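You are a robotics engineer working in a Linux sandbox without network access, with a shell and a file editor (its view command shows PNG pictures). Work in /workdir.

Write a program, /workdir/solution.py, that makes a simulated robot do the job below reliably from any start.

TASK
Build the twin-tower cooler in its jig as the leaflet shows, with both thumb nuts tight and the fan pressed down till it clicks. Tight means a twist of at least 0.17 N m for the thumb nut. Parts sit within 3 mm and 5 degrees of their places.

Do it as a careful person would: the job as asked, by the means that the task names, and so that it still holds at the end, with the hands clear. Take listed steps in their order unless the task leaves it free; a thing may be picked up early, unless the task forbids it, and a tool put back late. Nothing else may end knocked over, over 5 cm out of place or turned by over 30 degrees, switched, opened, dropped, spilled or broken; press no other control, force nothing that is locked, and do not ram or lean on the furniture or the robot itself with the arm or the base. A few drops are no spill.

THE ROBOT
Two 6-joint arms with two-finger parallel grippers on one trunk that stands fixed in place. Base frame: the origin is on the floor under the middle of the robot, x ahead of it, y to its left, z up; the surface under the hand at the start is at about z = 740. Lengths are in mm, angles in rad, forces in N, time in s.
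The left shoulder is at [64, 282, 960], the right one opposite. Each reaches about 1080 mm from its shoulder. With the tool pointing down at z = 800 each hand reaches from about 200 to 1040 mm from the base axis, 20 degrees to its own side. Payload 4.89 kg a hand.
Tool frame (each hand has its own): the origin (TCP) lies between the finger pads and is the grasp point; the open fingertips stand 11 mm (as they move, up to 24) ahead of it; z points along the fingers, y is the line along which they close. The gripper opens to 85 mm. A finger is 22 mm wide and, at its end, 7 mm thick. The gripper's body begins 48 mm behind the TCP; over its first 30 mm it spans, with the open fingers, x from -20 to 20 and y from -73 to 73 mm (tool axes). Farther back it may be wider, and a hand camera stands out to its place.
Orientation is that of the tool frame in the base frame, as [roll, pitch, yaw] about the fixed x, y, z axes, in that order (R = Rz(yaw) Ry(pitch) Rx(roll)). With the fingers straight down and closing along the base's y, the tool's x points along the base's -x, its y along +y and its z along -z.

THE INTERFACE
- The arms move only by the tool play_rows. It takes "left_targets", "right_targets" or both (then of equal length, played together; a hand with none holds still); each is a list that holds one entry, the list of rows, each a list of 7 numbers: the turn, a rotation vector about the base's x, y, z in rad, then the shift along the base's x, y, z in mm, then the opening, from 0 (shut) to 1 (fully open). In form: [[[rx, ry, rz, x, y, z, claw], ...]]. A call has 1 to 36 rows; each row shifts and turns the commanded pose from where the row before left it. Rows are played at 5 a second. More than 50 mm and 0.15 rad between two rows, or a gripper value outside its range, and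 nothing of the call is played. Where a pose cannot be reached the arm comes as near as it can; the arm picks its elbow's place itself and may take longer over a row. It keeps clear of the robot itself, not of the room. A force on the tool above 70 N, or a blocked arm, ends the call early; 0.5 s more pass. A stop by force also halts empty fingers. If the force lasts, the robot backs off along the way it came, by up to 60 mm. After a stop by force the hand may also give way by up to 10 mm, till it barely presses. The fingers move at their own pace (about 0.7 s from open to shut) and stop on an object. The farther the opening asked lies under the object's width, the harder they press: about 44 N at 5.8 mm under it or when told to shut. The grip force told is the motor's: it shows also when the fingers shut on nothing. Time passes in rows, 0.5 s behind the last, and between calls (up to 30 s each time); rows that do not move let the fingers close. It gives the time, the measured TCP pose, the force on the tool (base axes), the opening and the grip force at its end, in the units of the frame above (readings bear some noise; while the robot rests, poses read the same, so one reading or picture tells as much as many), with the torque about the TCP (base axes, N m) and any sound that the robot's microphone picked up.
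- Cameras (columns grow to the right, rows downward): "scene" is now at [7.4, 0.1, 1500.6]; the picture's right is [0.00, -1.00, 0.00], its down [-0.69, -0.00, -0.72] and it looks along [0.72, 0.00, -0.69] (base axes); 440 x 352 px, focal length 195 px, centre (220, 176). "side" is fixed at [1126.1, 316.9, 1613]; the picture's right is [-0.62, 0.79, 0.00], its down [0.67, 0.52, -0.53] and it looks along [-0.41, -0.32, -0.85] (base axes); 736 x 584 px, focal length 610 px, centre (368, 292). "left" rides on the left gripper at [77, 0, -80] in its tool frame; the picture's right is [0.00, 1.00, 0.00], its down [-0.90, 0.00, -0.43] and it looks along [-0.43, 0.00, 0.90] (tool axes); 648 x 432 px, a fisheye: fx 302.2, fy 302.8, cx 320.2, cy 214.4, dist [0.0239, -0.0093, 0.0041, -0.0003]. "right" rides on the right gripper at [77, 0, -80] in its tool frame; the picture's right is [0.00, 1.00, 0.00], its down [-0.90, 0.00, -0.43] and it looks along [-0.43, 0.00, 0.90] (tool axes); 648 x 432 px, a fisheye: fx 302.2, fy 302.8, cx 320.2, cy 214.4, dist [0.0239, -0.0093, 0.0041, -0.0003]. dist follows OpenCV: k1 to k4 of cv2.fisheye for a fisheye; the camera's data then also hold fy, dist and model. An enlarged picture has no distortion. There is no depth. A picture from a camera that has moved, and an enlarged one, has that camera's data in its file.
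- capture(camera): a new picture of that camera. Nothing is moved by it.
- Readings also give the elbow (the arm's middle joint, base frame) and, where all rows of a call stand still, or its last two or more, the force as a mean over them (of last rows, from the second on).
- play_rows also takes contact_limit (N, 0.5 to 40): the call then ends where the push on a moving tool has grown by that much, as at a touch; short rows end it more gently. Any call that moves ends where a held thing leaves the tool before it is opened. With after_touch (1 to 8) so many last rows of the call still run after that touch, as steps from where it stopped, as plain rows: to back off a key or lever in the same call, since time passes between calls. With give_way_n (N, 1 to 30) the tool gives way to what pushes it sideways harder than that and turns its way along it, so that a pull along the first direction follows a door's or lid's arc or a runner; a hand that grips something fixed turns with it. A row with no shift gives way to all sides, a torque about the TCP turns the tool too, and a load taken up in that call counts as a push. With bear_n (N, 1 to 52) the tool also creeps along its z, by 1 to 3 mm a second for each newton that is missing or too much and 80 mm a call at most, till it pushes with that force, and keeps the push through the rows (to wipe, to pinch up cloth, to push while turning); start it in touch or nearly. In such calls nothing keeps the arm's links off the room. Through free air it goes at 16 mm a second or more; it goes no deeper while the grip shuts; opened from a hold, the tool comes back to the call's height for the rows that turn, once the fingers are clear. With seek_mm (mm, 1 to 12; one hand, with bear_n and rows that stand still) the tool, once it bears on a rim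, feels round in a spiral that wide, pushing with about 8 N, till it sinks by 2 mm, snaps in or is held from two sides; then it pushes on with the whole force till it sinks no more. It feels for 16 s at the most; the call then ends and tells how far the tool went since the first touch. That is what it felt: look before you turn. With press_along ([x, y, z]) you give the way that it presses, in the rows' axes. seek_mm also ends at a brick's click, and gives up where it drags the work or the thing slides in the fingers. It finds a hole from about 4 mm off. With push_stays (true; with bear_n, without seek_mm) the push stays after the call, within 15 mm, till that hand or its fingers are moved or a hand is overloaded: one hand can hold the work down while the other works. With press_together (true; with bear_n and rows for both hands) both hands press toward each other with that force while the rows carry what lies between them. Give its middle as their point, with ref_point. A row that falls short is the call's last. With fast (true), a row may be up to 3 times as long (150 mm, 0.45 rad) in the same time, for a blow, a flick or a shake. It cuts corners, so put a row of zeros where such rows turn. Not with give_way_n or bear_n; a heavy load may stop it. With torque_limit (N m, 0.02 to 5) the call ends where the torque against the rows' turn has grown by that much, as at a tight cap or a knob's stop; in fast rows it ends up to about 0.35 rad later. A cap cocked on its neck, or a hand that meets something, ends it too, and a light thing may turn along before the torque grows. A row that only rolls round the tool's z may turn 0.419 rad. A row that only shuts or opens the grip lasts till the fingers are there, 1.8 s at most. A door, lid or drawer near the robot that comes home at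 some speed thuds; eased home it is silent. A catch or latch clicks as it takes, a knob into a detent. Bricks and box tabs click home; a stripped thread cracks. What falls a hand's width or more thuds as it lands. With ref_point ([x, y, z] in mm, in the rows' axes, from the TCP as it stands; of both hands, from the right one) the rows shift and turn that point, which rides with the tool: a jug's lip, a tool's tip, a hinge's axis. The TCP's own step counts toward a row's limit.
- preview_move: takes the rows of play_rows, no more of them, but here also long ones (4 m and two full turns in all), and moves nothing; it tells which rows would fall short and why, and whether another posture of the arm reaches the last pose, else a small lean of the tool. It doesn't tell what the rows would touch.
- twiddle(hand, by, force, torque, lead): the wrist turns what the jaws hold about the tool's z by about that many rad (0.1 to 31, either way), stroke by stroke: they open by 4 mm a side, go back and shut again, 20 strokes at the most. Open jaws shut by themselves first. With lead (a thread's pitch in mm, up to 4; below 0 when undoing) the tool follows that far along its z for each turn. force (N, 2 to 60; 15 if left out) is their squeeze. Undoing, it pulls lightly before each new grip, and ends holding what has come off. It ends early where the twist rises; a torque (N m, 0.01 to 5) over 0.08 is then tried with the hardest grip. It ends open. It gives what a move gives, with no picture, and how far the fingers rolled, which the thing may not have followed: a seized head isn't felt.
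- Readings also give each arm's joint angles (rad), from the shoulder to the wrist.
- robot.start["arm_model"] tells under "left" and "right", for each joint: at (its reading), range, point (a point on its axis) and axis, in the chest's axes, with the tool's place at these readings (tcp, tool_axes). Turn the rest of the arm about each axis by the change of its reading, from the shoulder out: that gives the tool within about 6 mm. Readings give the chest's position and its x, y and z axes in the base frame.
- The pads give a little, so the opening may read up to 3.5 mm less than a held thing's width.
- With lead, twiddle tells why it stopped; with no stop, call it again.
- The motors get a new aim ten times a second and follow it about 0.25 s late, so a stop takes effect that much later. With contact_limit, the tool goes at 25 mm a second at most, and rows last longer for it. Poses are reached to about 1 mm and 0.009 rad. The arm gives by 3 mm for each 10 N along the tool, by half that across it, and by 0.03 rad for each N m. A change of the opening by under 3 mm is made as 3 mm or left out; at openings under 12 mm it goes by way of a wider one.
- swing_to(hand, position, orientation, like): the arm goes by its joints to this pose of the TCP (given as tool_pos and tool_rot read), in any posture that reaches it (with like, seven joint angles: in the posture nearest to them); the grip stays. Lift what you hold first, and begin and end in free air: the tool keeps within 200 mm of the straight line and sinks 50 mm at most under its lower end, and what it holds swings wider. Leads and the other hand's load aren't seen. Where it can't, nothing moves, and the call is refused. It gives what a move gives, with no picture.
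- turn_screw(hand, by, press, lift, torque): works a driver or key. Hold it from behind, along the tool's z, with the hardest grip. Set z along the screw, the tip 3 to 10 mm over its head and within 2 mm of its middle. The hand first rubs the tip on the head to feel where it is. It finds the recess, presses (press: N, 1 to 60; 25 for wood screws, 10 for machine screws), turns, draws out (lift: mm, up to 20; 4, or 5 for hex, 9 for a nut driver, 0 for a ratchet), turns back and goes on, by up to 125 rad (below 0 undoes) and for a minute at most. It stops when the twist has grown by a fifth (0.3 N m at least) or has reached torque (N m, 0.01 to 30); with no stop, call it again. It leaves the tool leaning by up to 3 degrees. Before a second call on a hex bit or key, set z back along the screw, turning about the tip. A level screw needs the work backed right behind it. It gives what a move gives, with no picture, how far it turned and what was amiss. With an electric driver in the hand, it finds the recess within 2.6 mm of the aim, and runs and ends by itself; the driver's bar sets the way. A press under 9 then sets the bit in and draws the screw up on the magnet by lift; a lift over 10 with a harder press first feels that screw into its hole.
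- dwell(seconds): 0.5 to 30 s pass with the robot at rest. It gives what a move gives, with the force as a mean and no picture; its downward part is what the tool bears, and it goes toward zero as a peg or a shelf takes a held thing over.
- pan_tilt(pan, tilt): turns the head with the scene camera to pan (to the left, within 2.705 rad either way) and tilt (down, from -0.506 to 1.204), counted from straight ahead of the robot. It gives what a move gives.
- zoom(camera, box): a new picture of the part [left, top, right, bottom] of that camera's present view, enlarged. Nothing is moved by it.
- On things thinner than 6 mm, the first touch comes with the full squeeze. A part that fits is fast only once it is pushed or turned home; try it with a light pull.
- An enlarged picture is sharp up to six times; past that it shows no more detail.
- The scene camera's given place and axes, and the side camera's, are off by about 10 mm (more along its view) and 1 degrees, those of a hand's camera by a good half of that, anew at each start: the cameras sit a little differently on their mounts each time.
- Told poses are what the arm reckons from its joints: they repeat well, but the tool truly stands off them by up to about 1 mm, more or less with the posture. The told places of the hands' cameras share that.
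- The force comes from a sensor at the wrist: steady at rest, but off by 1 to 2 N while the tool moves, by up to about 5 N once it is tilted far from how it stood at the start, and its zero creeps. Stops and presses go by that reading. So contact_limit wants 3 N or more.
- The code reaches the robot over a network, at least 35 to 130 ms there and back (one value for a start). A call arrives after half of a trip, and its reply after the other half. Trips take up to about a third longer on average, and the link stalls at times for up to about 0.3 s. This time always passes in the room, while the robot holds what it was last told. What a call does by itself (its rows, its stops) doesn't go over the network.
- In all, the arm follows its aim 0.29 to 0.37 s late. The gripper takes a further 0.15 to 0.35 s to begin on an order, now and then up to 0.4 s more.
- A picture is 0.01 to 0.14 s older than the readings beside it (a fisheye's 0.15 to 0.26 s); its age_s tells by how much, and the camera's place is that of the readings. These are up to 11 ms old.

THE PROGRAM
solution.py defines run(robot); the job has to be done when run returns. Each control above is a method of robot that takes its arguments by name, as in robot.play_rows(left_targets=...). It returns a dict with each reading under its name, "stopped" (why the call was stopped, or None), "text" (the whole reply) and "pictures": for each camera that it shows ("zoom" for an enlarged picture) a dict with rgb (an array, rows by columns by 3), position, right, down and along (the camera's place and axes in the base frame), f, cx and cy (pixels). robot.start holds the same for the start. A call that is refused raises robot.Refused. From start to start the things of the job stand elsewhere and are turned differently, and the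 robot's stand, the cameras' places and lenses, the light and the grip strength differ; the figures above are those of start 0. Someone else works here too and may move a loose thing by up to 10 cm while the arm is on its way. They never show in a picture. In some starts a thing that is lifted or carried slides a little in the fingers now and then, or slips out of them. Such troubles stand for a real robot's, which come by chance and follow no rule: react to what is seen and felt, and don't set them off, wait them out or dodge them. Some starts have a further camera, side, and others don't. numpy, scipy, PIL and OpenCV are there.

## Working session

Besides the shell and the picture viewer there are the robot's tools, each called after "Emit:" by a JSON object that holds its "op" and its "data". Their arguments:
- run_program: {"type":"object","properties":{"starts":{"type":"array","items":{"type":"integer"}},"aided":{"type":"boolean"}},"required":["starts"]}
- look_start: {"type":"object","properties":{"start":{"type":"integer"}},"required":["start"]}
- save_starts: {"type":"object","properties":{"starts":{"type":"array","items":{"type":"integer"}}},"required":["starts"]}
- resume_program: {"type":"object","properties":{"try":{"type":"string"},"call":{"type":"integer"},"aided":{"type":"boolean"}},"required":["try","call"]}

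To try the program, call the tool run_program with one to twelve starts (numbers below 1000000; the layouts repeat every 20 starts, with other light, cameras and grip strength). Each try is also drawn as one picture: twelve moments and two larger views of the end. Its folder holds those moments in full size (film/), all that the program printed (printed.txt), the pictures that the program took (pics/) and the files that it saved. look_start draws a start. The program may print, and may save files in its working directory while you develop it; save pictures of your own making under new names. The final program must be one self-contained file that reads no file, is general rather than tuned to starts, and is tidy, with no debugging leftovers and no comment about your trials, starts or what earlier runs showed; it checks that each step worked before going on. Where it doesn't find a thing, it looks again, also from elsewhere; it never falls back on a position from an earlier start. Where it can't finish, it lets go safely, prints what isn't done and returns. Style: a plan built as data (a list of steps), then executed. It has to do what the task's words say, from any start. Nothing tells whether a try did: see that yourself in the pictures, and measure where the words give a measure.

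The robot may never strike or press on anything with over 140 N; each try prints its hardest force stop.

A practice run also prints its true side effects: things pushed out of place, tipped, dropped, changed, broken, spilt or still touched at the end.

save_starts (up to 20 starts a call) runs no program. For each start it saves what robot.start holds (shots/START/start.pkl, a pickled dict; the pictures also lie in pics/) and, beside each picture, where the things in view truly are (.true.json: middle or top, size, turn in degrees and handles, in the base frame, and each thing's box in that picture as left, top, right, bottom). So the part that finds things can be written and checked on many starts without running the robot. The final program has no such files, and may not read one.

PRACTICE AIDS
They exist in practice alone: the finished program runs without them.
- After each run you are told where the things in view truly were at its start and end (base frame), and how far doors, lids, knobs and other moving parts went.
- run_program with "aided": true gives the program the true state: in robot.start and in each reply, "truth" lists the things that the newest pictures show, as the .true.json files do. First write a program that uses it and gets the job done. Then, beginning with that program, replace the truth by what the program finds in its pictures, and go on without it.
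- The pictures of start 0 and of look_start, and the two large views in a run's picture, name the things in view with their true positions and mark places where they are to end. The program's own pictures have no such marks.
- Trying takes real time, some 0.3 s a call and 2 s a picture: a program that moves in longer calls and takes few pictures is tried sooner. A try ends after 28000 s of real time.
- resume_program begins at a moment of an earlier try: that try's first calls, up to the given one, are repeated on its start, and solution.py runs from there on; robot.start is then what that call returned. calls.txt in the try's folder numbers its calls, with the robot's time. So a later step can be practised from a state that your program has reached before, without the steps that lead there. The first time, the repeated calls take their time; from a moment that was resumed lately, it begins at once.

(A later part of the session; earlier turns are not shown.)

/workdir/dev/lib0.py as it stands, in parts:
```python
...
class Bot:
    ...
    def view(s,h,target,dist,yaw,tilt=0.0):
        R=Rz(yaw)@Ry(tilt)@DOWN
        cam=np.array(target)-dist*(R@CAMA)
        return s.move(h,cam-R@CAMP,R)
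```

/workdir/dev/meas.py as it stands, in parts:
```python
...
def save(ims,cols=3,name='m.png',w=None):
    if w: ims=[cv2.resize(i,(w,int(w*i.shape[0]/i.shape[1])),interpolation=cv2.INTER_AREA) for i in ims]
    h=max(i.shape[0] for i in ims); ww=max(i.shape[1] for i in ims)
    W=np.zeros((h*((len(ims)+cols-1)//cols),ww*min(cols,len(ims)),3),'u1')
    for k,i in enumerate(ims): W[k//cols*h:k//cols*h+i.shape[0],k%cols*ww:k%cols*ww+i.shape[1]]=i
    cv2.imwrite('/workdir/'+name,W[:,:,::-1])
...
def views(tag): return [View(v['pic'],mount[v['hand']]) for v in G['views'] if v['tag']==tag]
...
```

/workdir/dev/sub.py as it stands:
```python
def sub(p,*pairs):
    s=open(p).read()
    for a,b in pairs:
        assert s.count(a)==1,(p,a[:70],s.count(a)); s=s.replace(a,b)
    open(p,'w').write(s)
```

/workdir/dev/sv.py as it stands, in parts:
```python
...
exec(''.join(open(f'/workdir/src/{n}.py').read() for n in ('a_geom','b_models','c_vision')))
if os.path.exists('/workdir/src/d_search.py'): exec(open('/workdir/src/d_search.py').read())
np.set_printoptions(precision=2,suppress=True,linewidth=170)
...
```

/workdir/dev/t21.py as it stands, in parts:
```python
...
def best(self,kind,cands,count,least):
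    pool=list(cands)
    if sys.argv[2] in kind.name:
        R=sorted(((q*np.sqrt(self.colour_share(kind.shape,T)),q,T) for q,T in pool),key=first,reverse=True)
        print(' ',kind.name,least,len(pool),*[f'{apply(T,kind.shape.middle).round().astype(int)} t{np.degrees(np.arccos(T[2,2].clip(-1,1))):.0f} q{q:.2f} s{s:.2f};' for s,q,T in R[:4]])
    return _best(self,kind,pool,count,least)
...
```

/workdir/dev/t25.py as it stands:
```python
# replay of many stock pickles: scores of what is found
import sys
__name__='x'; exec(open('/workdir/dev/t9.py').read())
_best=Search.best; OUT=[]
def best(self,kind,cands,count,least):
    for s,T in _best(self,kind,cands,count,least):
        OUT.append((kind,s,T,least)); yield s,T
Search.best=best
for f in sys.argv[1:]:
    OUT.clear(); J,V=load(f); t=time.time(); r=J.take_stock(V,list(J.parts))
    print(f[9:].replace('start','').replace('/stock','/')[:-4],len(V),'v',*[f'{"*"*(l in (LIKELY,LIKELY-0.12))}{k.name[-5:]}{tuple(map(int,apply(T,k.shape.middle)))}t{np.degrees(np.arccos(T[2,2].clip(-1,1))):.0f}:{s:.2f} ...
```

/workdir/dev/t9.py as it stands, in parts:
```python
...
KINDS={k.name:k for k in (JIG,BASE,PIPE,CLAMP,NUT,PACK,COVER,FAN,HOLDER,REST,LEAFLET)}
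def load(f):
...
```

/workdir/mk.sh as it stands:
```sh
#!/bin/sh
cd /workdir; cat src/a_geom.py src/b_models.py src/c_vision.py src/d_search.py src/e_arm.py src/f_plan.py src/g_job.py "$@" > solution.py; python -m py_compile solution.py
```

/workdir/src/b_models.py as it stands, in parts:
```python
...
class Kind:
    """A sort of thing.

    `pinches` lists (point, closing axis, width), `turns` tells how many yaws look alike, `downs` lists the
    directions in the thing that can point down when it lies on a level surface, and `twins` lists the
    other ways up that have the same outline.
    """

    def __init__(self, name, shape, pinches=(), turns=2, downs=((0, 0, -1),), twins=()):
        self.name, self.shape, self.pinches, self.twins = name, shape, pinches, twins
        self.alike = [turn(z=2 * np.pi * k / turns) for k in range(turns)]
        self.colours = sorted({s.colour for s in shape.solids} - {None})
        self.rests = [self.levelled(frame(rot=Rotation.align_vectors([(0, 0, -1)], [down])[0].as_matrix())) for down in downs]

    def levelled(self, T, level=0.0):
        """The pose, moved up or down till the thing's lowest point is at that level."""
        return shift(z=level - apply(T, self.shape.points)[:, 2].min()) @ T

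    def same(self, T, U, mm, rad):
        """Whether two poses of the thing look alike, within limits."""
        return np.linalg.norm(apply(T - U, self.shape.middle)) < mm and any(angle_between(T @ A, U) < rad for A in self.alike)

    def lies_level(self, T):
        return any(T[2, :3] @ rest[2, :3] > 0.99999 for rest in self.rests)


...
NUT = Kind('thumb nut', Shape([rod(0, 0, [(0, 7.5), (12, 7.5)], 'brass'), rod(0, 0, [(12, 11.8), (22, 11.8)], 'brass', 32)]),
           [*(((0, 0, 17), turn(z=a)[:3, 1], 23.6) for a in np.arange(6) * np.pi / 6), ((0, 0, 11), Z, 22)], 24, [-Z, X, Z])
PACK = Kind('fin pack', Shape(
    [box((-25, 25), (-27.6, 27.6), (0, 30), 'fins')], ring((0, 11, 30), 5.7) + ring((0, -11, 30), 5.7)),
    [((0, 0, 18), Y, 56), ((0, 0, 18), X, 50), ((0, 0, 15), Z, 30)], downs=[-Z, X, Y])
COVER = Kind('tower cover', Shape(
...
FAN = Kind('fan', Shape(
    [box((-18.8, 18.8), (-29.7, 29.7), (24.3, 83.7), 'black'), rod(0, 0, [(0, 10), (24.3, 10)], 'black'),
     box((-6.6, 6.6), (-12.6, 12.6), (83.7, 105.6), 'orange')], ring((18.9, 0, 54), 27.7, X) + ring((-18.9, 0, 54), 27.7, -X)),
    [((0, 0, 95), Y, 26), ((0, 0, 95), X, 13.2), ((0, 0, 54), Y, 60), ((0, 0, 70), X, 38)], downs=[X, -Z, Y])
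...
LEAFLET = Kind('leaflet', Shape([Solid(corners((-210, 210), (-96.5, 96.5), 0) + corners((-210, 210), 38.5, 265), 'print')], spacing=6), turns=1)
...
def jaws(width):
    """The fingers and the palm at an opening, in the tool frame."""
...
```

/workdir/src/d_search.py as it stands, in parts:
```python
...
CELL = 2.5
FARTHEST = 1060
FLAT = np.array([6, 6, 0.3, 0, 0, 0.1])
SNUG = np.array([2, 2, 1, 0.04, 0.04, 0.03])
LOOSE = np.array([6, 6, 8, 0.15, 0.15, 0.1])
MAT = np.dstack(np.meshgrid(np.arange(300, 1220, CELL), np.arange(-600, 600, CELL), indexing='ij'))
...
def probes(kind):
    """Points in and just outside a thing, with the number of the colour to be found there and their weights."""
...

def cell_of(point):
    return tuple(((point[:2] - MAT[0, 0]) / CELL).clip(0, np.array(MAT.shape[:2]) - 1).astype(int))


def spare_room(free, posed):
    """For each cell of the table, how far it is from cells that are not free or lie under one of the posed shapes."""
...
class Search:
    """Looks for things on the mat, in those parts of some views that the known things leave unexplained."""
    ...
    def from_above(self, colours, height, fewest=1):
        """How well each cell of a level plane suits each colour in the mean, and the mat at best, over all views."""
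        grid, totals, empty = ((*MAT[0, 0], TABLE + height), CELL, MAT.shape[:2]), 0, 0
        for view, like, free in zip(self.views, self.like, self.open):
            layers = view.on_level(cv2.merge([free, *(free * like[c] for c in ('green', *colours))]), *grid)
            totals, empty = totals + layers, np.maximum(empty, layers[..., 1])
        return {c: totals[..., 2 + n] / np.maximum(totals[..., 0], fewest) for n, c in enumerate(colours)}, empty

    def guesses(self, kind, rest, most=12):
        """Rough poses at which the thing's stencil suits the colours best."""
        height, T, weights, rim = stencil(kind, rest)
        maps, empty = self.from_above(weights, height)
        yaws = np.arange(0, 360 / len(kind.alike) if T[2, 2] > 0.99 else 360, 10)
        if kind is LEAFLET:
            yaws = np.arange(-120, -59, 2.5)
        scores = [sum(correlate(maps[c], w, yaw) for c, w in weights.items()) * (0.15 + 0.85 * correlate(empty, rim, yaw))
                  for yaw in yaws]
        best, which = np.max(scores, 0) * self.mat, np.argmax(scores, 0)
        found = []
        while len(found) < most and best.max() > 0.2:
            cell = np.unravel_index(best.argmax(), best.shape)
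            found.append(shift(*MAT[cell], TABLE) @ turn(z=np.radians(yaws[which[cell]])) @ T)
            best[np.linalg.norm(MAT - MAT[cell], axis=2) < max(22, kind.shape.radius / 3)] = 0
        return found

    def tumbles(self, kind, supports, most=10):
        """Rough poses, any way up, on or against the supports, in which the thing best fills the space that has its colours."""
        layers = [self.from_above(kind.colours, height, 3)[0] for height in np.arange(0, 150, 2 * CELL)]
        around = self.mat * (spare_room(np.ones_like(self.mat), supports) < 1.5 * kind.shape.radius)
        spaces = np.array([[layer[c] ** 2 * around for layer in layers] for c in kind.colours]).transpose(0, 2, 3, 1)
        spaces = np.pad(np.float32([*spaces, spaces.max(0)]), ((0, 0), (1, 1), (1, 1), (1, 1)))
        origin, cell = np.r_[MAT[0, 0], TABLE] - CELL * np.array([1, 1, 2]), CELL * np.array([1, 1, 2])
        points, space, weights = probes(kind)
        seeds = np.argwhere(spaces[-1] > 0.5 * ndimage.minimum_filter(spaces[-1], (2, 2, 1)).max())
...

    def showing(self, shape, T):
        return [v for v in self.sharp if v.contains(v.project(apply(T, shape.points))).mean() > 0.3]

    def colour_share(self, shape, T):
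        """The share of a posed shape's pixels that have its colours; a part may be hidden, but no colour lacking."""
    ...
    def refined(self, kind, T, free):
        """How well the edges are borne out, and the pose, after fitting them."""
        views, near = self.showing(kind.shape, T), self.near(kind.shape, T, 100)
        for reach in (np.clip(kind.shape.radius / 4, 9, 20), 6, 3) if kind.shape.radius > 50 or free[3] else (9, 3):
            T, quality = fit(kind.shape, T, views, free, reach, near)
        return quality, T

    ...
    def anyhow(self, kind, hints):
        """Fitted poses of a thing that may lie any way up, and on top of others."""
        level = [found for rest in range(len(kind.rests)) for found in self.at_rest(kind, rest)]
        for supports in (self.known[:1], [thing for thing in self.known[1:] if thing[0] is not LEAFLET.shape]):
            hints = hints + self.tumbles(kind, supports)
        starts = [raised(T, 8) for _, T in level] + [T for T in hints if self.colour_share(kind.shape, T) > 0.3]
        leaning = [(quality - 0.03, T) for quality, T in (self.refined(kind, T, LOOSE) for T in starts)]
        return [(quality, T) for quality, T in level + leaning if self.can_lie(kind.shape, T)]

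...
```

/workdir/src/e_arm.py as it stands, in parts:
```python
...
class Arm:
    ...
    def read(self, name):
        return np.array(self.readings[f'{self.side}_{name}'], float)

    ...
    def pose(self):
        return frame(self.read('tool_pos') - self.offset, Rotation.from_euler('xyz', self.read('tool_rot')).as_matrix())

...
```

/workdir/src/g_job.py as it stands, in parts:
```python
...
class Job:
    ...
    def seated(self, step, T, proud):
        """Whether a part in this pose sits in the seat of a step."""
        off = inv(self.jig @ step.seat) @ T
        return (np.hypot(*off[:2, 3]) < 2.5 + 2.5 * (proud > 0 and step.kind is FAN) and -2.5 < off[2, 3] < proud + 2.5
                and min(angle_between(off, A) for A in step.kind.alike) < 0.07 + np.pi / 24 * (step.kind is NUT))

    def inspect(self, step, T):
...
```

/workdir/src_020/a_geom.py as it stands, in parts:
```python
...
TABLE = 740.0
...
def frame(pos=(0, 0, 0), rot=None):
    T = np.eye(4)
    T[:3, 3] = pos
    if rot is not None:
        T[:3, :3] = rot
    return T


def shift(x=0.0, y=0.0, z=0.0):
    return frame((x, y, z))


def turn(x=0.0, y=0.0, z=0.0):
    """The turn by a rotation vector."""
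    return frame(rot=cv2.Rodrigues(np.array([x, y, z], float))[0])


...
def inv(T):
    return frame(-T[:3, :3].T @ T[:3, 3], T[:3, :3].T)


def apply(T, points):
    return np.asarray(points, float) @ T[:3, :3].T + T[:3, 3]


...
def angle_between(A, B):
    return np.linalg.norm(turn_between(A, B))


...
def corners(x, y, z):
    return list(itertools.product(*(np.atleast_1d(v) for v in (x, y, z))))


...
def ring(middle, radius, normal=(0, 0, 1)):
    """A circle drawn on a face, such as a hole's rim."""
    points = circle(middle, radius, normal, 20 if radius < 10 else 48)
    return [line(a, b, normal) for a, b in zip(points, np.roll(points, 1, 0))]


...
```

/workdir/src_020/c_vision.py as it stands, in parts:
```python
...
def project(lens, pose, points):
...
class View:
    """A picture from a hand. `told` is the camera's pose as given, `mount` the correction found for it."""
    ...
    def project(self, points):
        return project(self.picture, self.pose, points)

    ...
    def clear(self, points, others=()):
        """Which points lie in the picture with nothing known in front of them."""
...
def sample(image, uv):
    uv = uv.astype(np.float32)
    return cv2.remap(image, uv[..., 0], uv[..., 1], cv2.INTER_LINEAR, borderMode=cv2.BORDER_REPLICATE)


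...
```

```bash
cd /workdir; cat > dev/t26.py <<'E'
# experiment: joint colour+edge particle search. t26.py STOCKPKL kind
import sys
__name__='x'; exec(open('/workdir/dev/t9.py').read())
def D(kind,T): return f'{apply(T,kind.shape.middle).round().astype(int)} t{np.degrees(np.arccos(T[2,2].clip(-1,1))):.0f}'.replace('  ',' ')
def grain(view, weight, blur):
    step = (cv2.Sobel(view.features, -1, 1, 0) + 1j * cv2.Sobel(view.features, -1, 0, 1)) / 4
    square = (step * step).sum(2)
    field = weight * square / (np.abs(square) + 0.15 ** 2)
    field = cv2.GaussianBlur(np.dstack([field.real, field.imag]), (0, 0), blur)*np.float32(np.hypot(1,blur*0.8))
    return field/np.maximum(1,np.linalg.norm(field,axis=2,keepdims=True)/0.8)
def hunt(self,kind,supports,W=1.0,count=1000,seed=0,NV=5,IT=40):
    layers = [self.from_above(kind.colours, height, 3)[0] for height in np.arange(0, 150, 2 * CELL)]
    around = self.mat * (spare_room(np.ones_like(self.mat), supports) < 1.5 * kind.shape.radius)
    spaces = np.array([[layer[c] ** 2 * around for layer in layers] for c in kind.colours]).transpose(0, 2, 3, 1)
    spaces = np.pad(np.float32([*spaces, spaces.max(0)]), ((0, 0), (1, 1), (1, 1), (1, 1)))
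    origin, cell = np.r_[MAT[0, 0], TABLE] - CELL * np.array([1, 1, 2]), CELL * np.array([1, 1, 2])
    points, space, weights = probes(kind)
    seeds = np.argwhere(spaces[-1] > 0.5 * ndimage.minimum_filter(spaces[-1], (2, 2, 1)).max())
    def vol(spins, places):
        cells = ((points @ spins.as_matrix().transpose(0, 2, 1) + places[:, None] - origin) / cell).round().astype(int)
        return spaces[(space, *np.moveaxis(cells.clip(0, np.array(spaces.shape[1:]) - 1), 2, 0))] @ weights
    random=np.random.default_rng(seed)
    spins = Rotation.from_quat(random.normal(size=(count, 4)))
    places = origin + cell * random.choice(seeds, count) - spins.apply(random.choice(points[weights > 0], count))
    mid=origin+cell*np.median(seeds,0); shape=kind.shape
    idx=[i for i,v in enumerate(self.views) if v.clear(mid+np.array(corners((-25,25),(-25,25),0))).all()]
    idx=sorted(idx,key=lambda i:np.linalg.norm(self.views[i].pose[:3,3]-mid)/self.views[i].picture['f'])[:NV]
    pick=random.choice(len(shape.at),70,p=(p:=shape.weight*(0.15+shape.crease))/p.sum())
    at,al,n1,n2,cr=shape.at[pick],shape.along[pick],shape.n1[pick],shape.n2[pick],shape.crease[pick]
    for blur,strides in ((4,np.geomspace(12,5,IT)),(2.5,np.geomspace(7,2.5,IT)),(1.2,np.geomspace(4,0.8,IT))):
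        F=[grain(self.views[i],cv2.dilate(np.max([self.like[i][c] for c in kind.colours],0),np.ones((5,5))),blur*self.views[i].picture['f']/np.linalg.norm(self.views[i].pose[:3,3]-mid)) for i in idx]
        def score(spins,places):
            R=spins.as_matrix().transpose(0,2,1); P=at@R+places[:,None]; Q=P+al@R; tot=0
            for i,f in zip(idx,F):
                v=self.views[i]; eye=spins.inv().apply(v.pose[:3,3]-places)
                f1,f2=eye@n1.T>(at*n1).sum(1),eye@n2.T>(at*n2).sum(1); shown=np.where(cr,f1|f2,f1^f2)
                uv=v.project(P); d=(v.project(Q)-uv)@[1,1j]; d=d*d/(np.abs(d)**2+1e-3)
                tot=tot-(((sample(f,uv)@[1,-1j])*d).real*shown).sum(1)/(shown.sum(1)+3)
            return vol(spins,places)+W*tot/len(idx)
        scores=score(spins,places)
        for stride in strides:
            n=len(places)
            spun = Rotation.from_rotvec(random.normal(size=(n, 3)) * stride / kind.shape.radius) * spins
            pivots = random.choice(points, n)
            moved = places + spins.apply(pivots) - spun.apply(pivots) + random.normal(size=(n, 3)) * stride / 3
            new = score(spun, moved); better = new > scores
            spins = Rotation.from_quat(np.where(better[:, None], spun.as_quat(), spins.as_quat()))
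            places, scores = np.where(better[:, None], moved, places), np.maximum(scores, new)
        keep=np.argsort(-scores)[:len(scores)*2//3]; spins,places,scores=spins[keep],places[keep],scores[keep]
    found=[]
    for i in range(len(scores)):
        T = frame(places[i], spins[i].as_matrix())
        if len(found) < 8 and not any(kind.same(T, U, 10, 0.3) for U,_ in found): found.append((T,scores[i]))
    return found
J,V=load(sys.argv[1]); kind=[k for n,k in KINDS.items() if sys.argv[2] in n and k.pinches][0]
S=Search(V,[(J.assembly,J.jig)])
for W in eval(sys.argv[3]):
    t=time.time(); G=hunt(S,kind,S.known[:1],W); print(len(V),'views W',W,f'{time.time()-t:.0f}s',end=' ')
    for T,s in G[:5]:
        q,U=S.refined(kind,T,LOOSE); print(D(kind,T),f'{s:.2f}>',D(kind,U),f'q{q:.2f} s{q*S.colour_share(kind.shape,U)**.5:.2f};',end=' ')
    print()
E
python dev/t26.py runs/020_start209/stock047.pkl pack "1,3" > /tmp/a.txt & python dev/t26.py runs/020_start209/stock046.pkl pack "1,3" > /tmp/b.txt; wait; cat /tmp/a.txt /tmp/b.txt
```

```text
22 views W 1 6s [742 27 782] t93 0.46> [742 17 786] t70 q0.38 s0.35; [743 26 779] t87 0.45> [738 23 789] t98 q0.34 s0.32; [740 24 792] t88 0.44> [742 17 786] t110 q0.46 s0.41; [741 24 792] t89 0.43> [739 21 789] t103 q0.35 s0.32; [742 25 787] t93 0.43> [738 25 788] t84 q0.29 s0.27; 
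22 views W 3 5s [745 25 778] t89 0.97> [739 23 789] t99 q0.34 s0.31; [739 13 796] t24 0.95> [737 11 799] t32 q0.65 s0.53; [742 24 789] t87 0.93> [739 21 789] t103 q0.34 s0.32; [767 52 739] t139 0.89> [763 45 731] t131 q0.24 s0.17; [741 14 789] t160 0.89> [737 11 799] t148 q0.70 s0.58; 
8 views W 1 3s [738 11 801] t145 0.48> [737 11 798] t149 q0.74 s0.61; [738 11 799] t33 0.42> [737 11 798] t31 q0.67 s0.55; [758 12 799] t165 0.41> [758 14 806] t165 q0.33 s0.25; [759  8 797] t57 0.39> [760  7 794] t56 q0.39 s0.30; [738 13 803] t128 0.38> [737 11 798] t149 q0.74 s0.61; 
8 views W 3 4s [776 -5 760] t81 1.18> [776  5 762] t83 q0.41 s0.23; [758 12 798] t164 1.05> [758 14 806] t165 q0.33 s0.25; [737 11 803] t144 1.05> [737 11 798] t149 q0.74 s0.61; [737 11 801] t34 1.02> [737 11 798] t31 q0.67 s0.55; [771 10 799] t100 0.91> [773 12 801] t95 q0.35 s0.21; 
```

```bash
cd /workdir; ls runs/020_start202/ | grep "pack" | tr '\n' ' '; cat > dev/t27.py <<'E'
import sys,glob
__name__='x'; exec(open('/workdir/dev/t9.py').read())
ims=[]
def crop(v,p,r=45):
    c=v.project(p); h=int(np.linalg.norm(v.project(p+r*v.pose[:3,0])-c)); c=c.astype(int)
    return cv2.resize(cv2.copyMakeBorder(np.ascontiguousarray(v.picture['rgb']),h*2,h*2,h*2,h*2,0)[c[1]+h:c[1]+3*h,c[0]+h:c[0]+3*h],(320,320),interpolation=cv2.INTER_CUBIC)
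for f in sorted(glob.glob('/workdir/runs/020_start202/loc*.pkl')):
    D=pickle.load(open(f,'rb'))
    if D['name']=='fin pack' and int(f[-7:-4])>=45 and D['caller']!='inspect':
        D['pic']['rgb']=cv2.imdecode(D['pic']['rgb'],1); v=View(D['pic'],D['mount'],D['tool'],jaws(D['width'])); ims.append(crop(v,apply(D['U'],PACK.shape.middle))); print(f[-7:-4],D['caller'],end='; ')
save(ims[:10],5,w=300)
E
python dev/t27.py; grep -o '"name": "fin pack"[^}]*}' shots/0/pics/*side.true.json | head -1
```

```text
v038_pick_fin_pack.jpg v039_line_up_fin_pack.jpg v040_inspect_fin_pack.jpg v041_pick_fin_pack.jpg v045_pick_fin_pack.jpg v046_line_up_fin_pack.jpg v047_inspect_fin_pack.jpg v048_pick_fin_pack.jpg v049_line_up_fin_pack.jpg v050_inspect_fin_pack.jpg v054_pick_fin_pack.jpg v055_line_up_fin_pack.jpg v056_pick_fin_pack.jpg v057_line_up_fin_pack.jpg v058_line_up_fin_pack.jpg v059_inspect_fin_pack.jpg 045 pick; 046 line_up; 048 pick; 049 line_up; 054 pick; 055 line_up; 056 pick; 057 line_up; 058 line_up; "name": "fin pack", "centre": [652.0, -182.0, 755.0], "size": [50.0, 56.0, 30.0], "yaw": -87.0, "tilt": 0, "foot_top_z": [740.0, 770.0], "box": [298, 203, 340, 245]}
```

View /workdir/m.png

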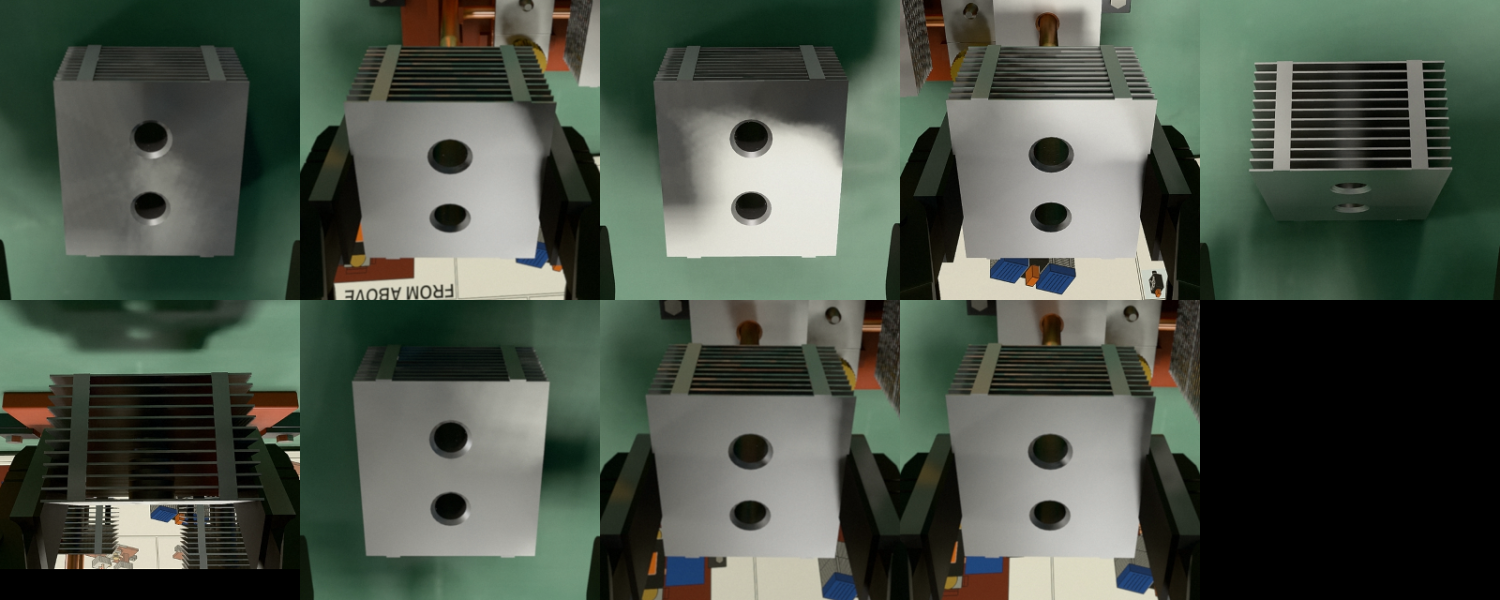

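```bash
cd /workdir; python - <<'E'
exec(open('/workdir/dev/sub.py').read())
s=open('src/d_search.py').read()
a=s.index('    def tumbles('); b=s.index('    def showing(')
s=s[:a]+'''    def tumbles(self, kind):
        """Rough poses, any way up, where the thing's colours crowd most: at the first known thing, and at two others."""
        layers = [self.from_above(kind.colours, height, 3)[0] for height in np.arange(0, 150, VOXEL[2])]
        spaces = np.array([[layer[c] ** 2 * self.mat for layer in layers] for c in kind.colours]).transpose(0, 2, 3, 1)
        spaces, radius = np.concatenate([spaces, spaces.max(0, keepdims=True)]), kind.shape.radius
        crowd = cv2.GaussianBlur(spaces[-1].max(2), (0, 0), radius / 2 / CELL)
        others = [thing for thing in self.known[1:] if thing[0] is not LEAFLET.shape]
        for supports in (self.known[:1], others, others):
            peak = np.unravel_index((crowd * (spare_room(np.ones_like(self.mat), supports) < radius)).argmax(), crowd.shape)
            near = np.linalg.norm(MAT - MAT[peak], axis=2) < 1.3 * radius
            crowd[near] = 0
            space = spaces[-1] * near[..., None]
            seeds = np.argwhere(space > 0.5 * ndimage.minimum_filter(space, (2, 2, 1)).max()) * VOXEL + (*MAT[0, 0], TABLE)
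            if len(seeds):
                yield from climb(kind, seeds, spaces, self.grains(kind, np.median(seeds, 0)))

    def grains(self, kind, place):
        """For the sharpest views of a place: the view, its pixels to a millimetre, and its steps near the thing's colours.

        A step is a pair of numbers, up to 1 long, that points at twice its angle in the picture.
        """
        found = []
        for view, like in zip(self.views, self.like):
            if view.clear(place + corners((-25, 25), (-25, 25), 0), [(s, T) for s, T in self.known if s is LEAFLET.shape]).all():
                step = (cv2.Sobel(view.features, -1, 1, 0) + 1j * cv2.Sobel(view.features, -1, 0, 1)) / 4
                square = (step * step).sum(2)
                square *= cv2.dilate(np.max([like[c] for c in kind.colours], 0), np.ones((5, 5))) / (np.abs(square) + 0.15 ** 2)
                found.append((view, view.picture['f'] / np.linalg.norm(view.pose[:3, 3] - place), np.dstack([square.real, square.imag])))
        return sorted(found, key=second)[-5:]

'''+s[b:]
open('src/d_search.py','w').write(s)
sub('src/d_search.py',
('''        for supports in (self.known[:1], [thing for thing in self.known[1:] if thing[0] is not LEAFLET.shape]):
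            hints = hints + self.tumbles(kind, supports)
''',''),
('''[T for T in hints if self.colour_share(kind.shape, T) > 0.3]''','''[T for T in [*hints, *self.tumbles(kind)] if self.colour_share(kind.shape, T) > 0.3]'''),
('360 / len(kind.alike)','360 / kind.turns'),
('FARTHEST = 1060\n','VOXEL = CELL * np.array([1, 1, 2])\nFARTHEST = 1060\n'),
('''def cell_of(point):''','''def filling(kind, spaces, spins, places):
    """For many poses: how well the thing fills, and no more than fills, the spaces that have its colours."""
    points, space, weights = probes(kind)
    cells = ((points @ spins.as_matrix().transpose(0, 2, 1) + places[:, None] - (*MAT[0, 0], TABLE)) / VOXEL).round().astype(int)
    inside = cells.clip(0, np.array(spaces.shape[1:]) - 1)
    return (spaces[(space, *np.moveaxis(inside, 2, 0))] * (inside == cells).all(2)) @ weights


def meeting(shape, some, view, steps, spins, places):
    """For many poses: how well some of a shape's edge points run along the steps in a view."""
    at, axes, eyes = shape.at[some], spins.as_matrix().transpose(0, 2, 1), spins.inv().apply(view.pose[:3, 3] - places)
    front1, front2 = (eyes @ n[some].T > (at * n[some]).sum(1) for n in (shape.n1, shape.n2))
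    shown = np.where(shape.crease[some], front1 | front2, front1 ^ front2)
    uv, onward = (view.project(points @ axes + places[:, None]) for points in (at, at + shape.along[some]))
    along = ((onward - uv) @ (1, 1j)) ** 2
    return -((sample(steps, uv) @ (1, -1j) * along).real / (np.abs(along) + 1e-3) * shown).sum(1) / (shown.sum(1) + 3)


def climb(kind, seeds, spaces, grains, count=1200, most=6):
    """The best few of many random poses through the seed points, after each has climbed toward colours and edges."""
    shape, (points, _, weights), random = kind.shape, probes(kind), np.random.default_rng(len(seeds))
    odds = shape.weight * (0.15 + shape.crease)
    some = random.choice(len(odds), 70, p=odds / odds.sum())
    spins = Rotation.from_quat(random.normal(size=(count, 4)))
    places = random.choice(seeds, count) - spins.apply(random.choice(points[weights > 0], count))
    for blur in (4, 2.5, 1.2):
        soft = [(view, cv2.GaussianBlur(steps, (0, 0), blur * scale) * np.float32(np.hypot(1, 0.8 * blur * scale))) for view, scale, steps in grains]
        soft = [(view, steps / np.maximum(1, np.linalg.norm(steps, axis=2, keepdims=True) / 0.8)) for view, steps in soft]

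        def score(*poses):
            return filling(kind, spaces, *poses) + 2 * sum(meeting(shape, some, *each, *poses) / len(soft) for each in soft)

        scores = score(spins, places)
        for stride in blur * np.geomspace(3, 0.8, 45):
            spun = Rotation.from_rotvec(random.normal(size=places.shape) * stride / shape.radius) * spins
            pivots = random.choice(points, len(places))
            moved = places + spins.apply(pivots) - spun.apply(pivots) + random.normal(size=places.shape) * stride / 3
            new = score(spun, moved)
            better = (new > scores)[:, None]
            spins = Rotation.from_quat(np.where(better, spun.as_quat(), spins.as_quat()))
            places, scores = np.where(better, moved, places), np.maximum(scores, new)
        keep = np.argsort(-scores)[:len(scores) * 2 // 3]
        spins, places = spins[keep], places[keep]
    found = []
    for T in map(frame, places, spins.as_matrix()):
        if len(found) < most and not any(kind.same(T, U, 10, 0.3) for U in found):
            found.append(T)
    return found


def cell_of(point):'''))
sub('src/b_models.py',
('''    `pinches` lists (point, closing axis, width), `turns` tells how many yaws look alike, `downs` lists the
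    directions in the thing that can point down when it lies on a level surface, and `twins` lists the
    other ways up that have the same outline.''','''    `pinches` lists (point, closing axis, width), `turns` tells how many yaws look alike, and `downs` lists the
    directions in the thing that can point down when it lies on a level surface. `flips` lists the other ways
    up that are just the same, and `twins` those that only have the same outline.'''),
('downs=((0, 0, -1),), twins=()):','downs=((0, 0, -1),), flips=(), twins=()):'),
('''        self.name, self.shape, self.pinches, self.twins = name, shape, pinches, twins
        self.alike = [turn(z=2 * np.pi * k / turns) for k in range(turns)]''','''        self.name, self.shape, self.pinches, self.turns, self.twins = name, shape, pinches, turns, twins
        self.alike = [turn(z=2 * np.pi * k / turns) @ flip for flip in (np.eye(4), *flips) for k in range(turns)]'''),
('''ring((0, 11, 30), 5.7) + ring((0, -11, 30), 5.7)),
    [((0, 0, 18), Y, 56), ((0, 0, 18), X, 50), ((0, 0, 15), Z, 30)], downs=[-Z, X, Y])''',
'''[mark for y in (-11, 11) for mark in ring((0, y, 30), 5.7) + ring((0, y, 0), 5.7, -Z)]),
    [*(((0, 0, z), axis, width) for z in (18, 12) for axis, width in ((Y, 56), (X, 50))), ((0, 0, 15), Z, 30)],
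    downs=[-Z, X, Y], flips=[shift(z=30) @ turn(x=np.pi)])'''))
sub('src/g_job.py',
('''        off = inv(self.jig @ step.seat) @ T
        return (np.hypot(*off[:2, 3]) < 2.5 + 2.5 * (proud > 0 and step.kind is FAN) and -2.5 < off[2, 3] < proud + 2.5
                and min(angle_between(off, A) for A in step.kind.alike) < 0.07 + np.pi / 24 * (step.kind is NUT))
''','''        off = min((inv(self.jig @ step.seat) @ T @ A for A in step.kind.alike), key=lambda U: angle_between(U, np.eye(4)))
        return (np.hypot(*off[:2, 3]) < 2.5 + 2.5 * (proud > 0 and step.kind is FAN) and -2.5 < off[2, 3] < proud + 2.5
                and angle_between(off, np.eye(4)) < 0.07 + np.pi / 24 * (step.kind is NUT))
'''))
E
R=runs/020_start; Q=runs/019_start; python dev/t25.py ${R}209/stock04{6,7}.pkl ${R}209/stock0{58,59,70}.pkl ${R}202/stock042.pkl ${R}211/stock01{5,6,7,8}.pkl ${R}217/stock001.pkl ${Q}218/stock01{6,7}.pkl > /tmp/a.txt & python dev/t25.py ${Q}200/stock00{5,6}.pkl ${Q}205/stock0{09,10,11}.pkl ${Q}207/stock0{11,23,24}.pkl ${Q}216/stock0{01,11}.pkl ${Q}212/stock00{6,7}.pkl ${Q}204/stock001.pkl > /tmp/b.txt; wait; cat /tmp/a.txt /tmp/b.txt | sed 's/aflet([0-9,-]*)t0:0.5. //'
```

```text
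209/046 8 v  pack(620,-180,754)t0:0.01 * pack(736,11,798)t149:0.53  17s
209/047 22 v fan(549,25,758)t90:0.55  pack(714,-212,754)t0:0.57  pack(620,-180,755)t0:0.55  pack(714,-212,754)t0:0.01 * pack(737,10,799)t32:0.51  28s
209/058 8 v  pack(1172,179,776)t50:0.43 * pack(736,10,797)t150:0.52  19s
209/059 22 v fan(549,25,758)t90:0.56  pack(1172,179,776)t50:0.43 * pack(735,39,789)t19:0.17 UNSURE 32s
209/070 25 v  pack(1161,169,769)t136:0.34 * pack(621,-181,755)t0:0.60 * pack(736,11,798)t31:0.51  42s
202/042 8 v  pack(654,-279,755)t0:0.02 * pack(831,-195,767)t90:0.47 UNSURE 15s
211/015 8 v * pipe(1040,504,743)t90:0.26 UNSURE 13s
211/016 22 v * pipe(985,-396,743)t90:0.27 UNSURE 24s
211/017 25 v * pipe(993,510,744)t90:0.24 UNSURE 27s
211/018 8 v * pipe(1039,504,743)t90:0.26 UNSURE 14s
217/001 14 v fan(631,-43,765)t100:0.51  pack(650,-133,754)t0:0.58  19s
218/016 8 v * pipe(1034,560,744)t90:0.30 UNSURE 12s
218/017 19 v * pipe(625,449,765)t65:0.63  21s
200/005 8 v * base(778,70,757)t156:0.75  24s
200/006 11 v * base(778,70,758)t156:0.75  36s
205/009 8 v  pipe(773,354,801)t0:0.17 * pipe(785,148,843)t9:0.36 UNSURE 21s
205/010 11 v  pipe(773,354,801)t1:0.22 * pipe(749,189,770)t123:0.62  23s
205/011 22 v  pipe(773,354,801)t1:0.21 * pipe(750,188,764)t114:0.43 UNSURE 26s
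207/011 11 v * pipe(654,365,809)t24:0.64  21s
207/023 8 v b nut(746,-143,751)t0:0.02 *b nut(702,100,752)t90:0.74  15s
207/024 11 v b nut(746,-143,751)t0:0.02 *b nut(702,100,752)t90:0.74  18s
216/001 14 v  pack(777,-170,755)t0:0.56  19s
216/011 8 v  pack(777,-170,755)t0:0.56 * pipe(962,247,774)t71:0.03 UNSURE 12s
212/006 8 v fan(525,131,773)t100:0.43  pack(760,69,754)t0:0.52 *fan(525,132,771)t102:0.61 * base(401,147,751)t128:0.67  29s
212/007 28 v older(683,209,760)t0:0.56 fan(526,131,765)t98:0.35  rest(500,181,752)t0:0.54  pack(759,70,754)t0:0.54 *fan(525,132,772)t102:0.58 * base(401,147,750)t128:0.65  80s
204/001 14 v  18s
```

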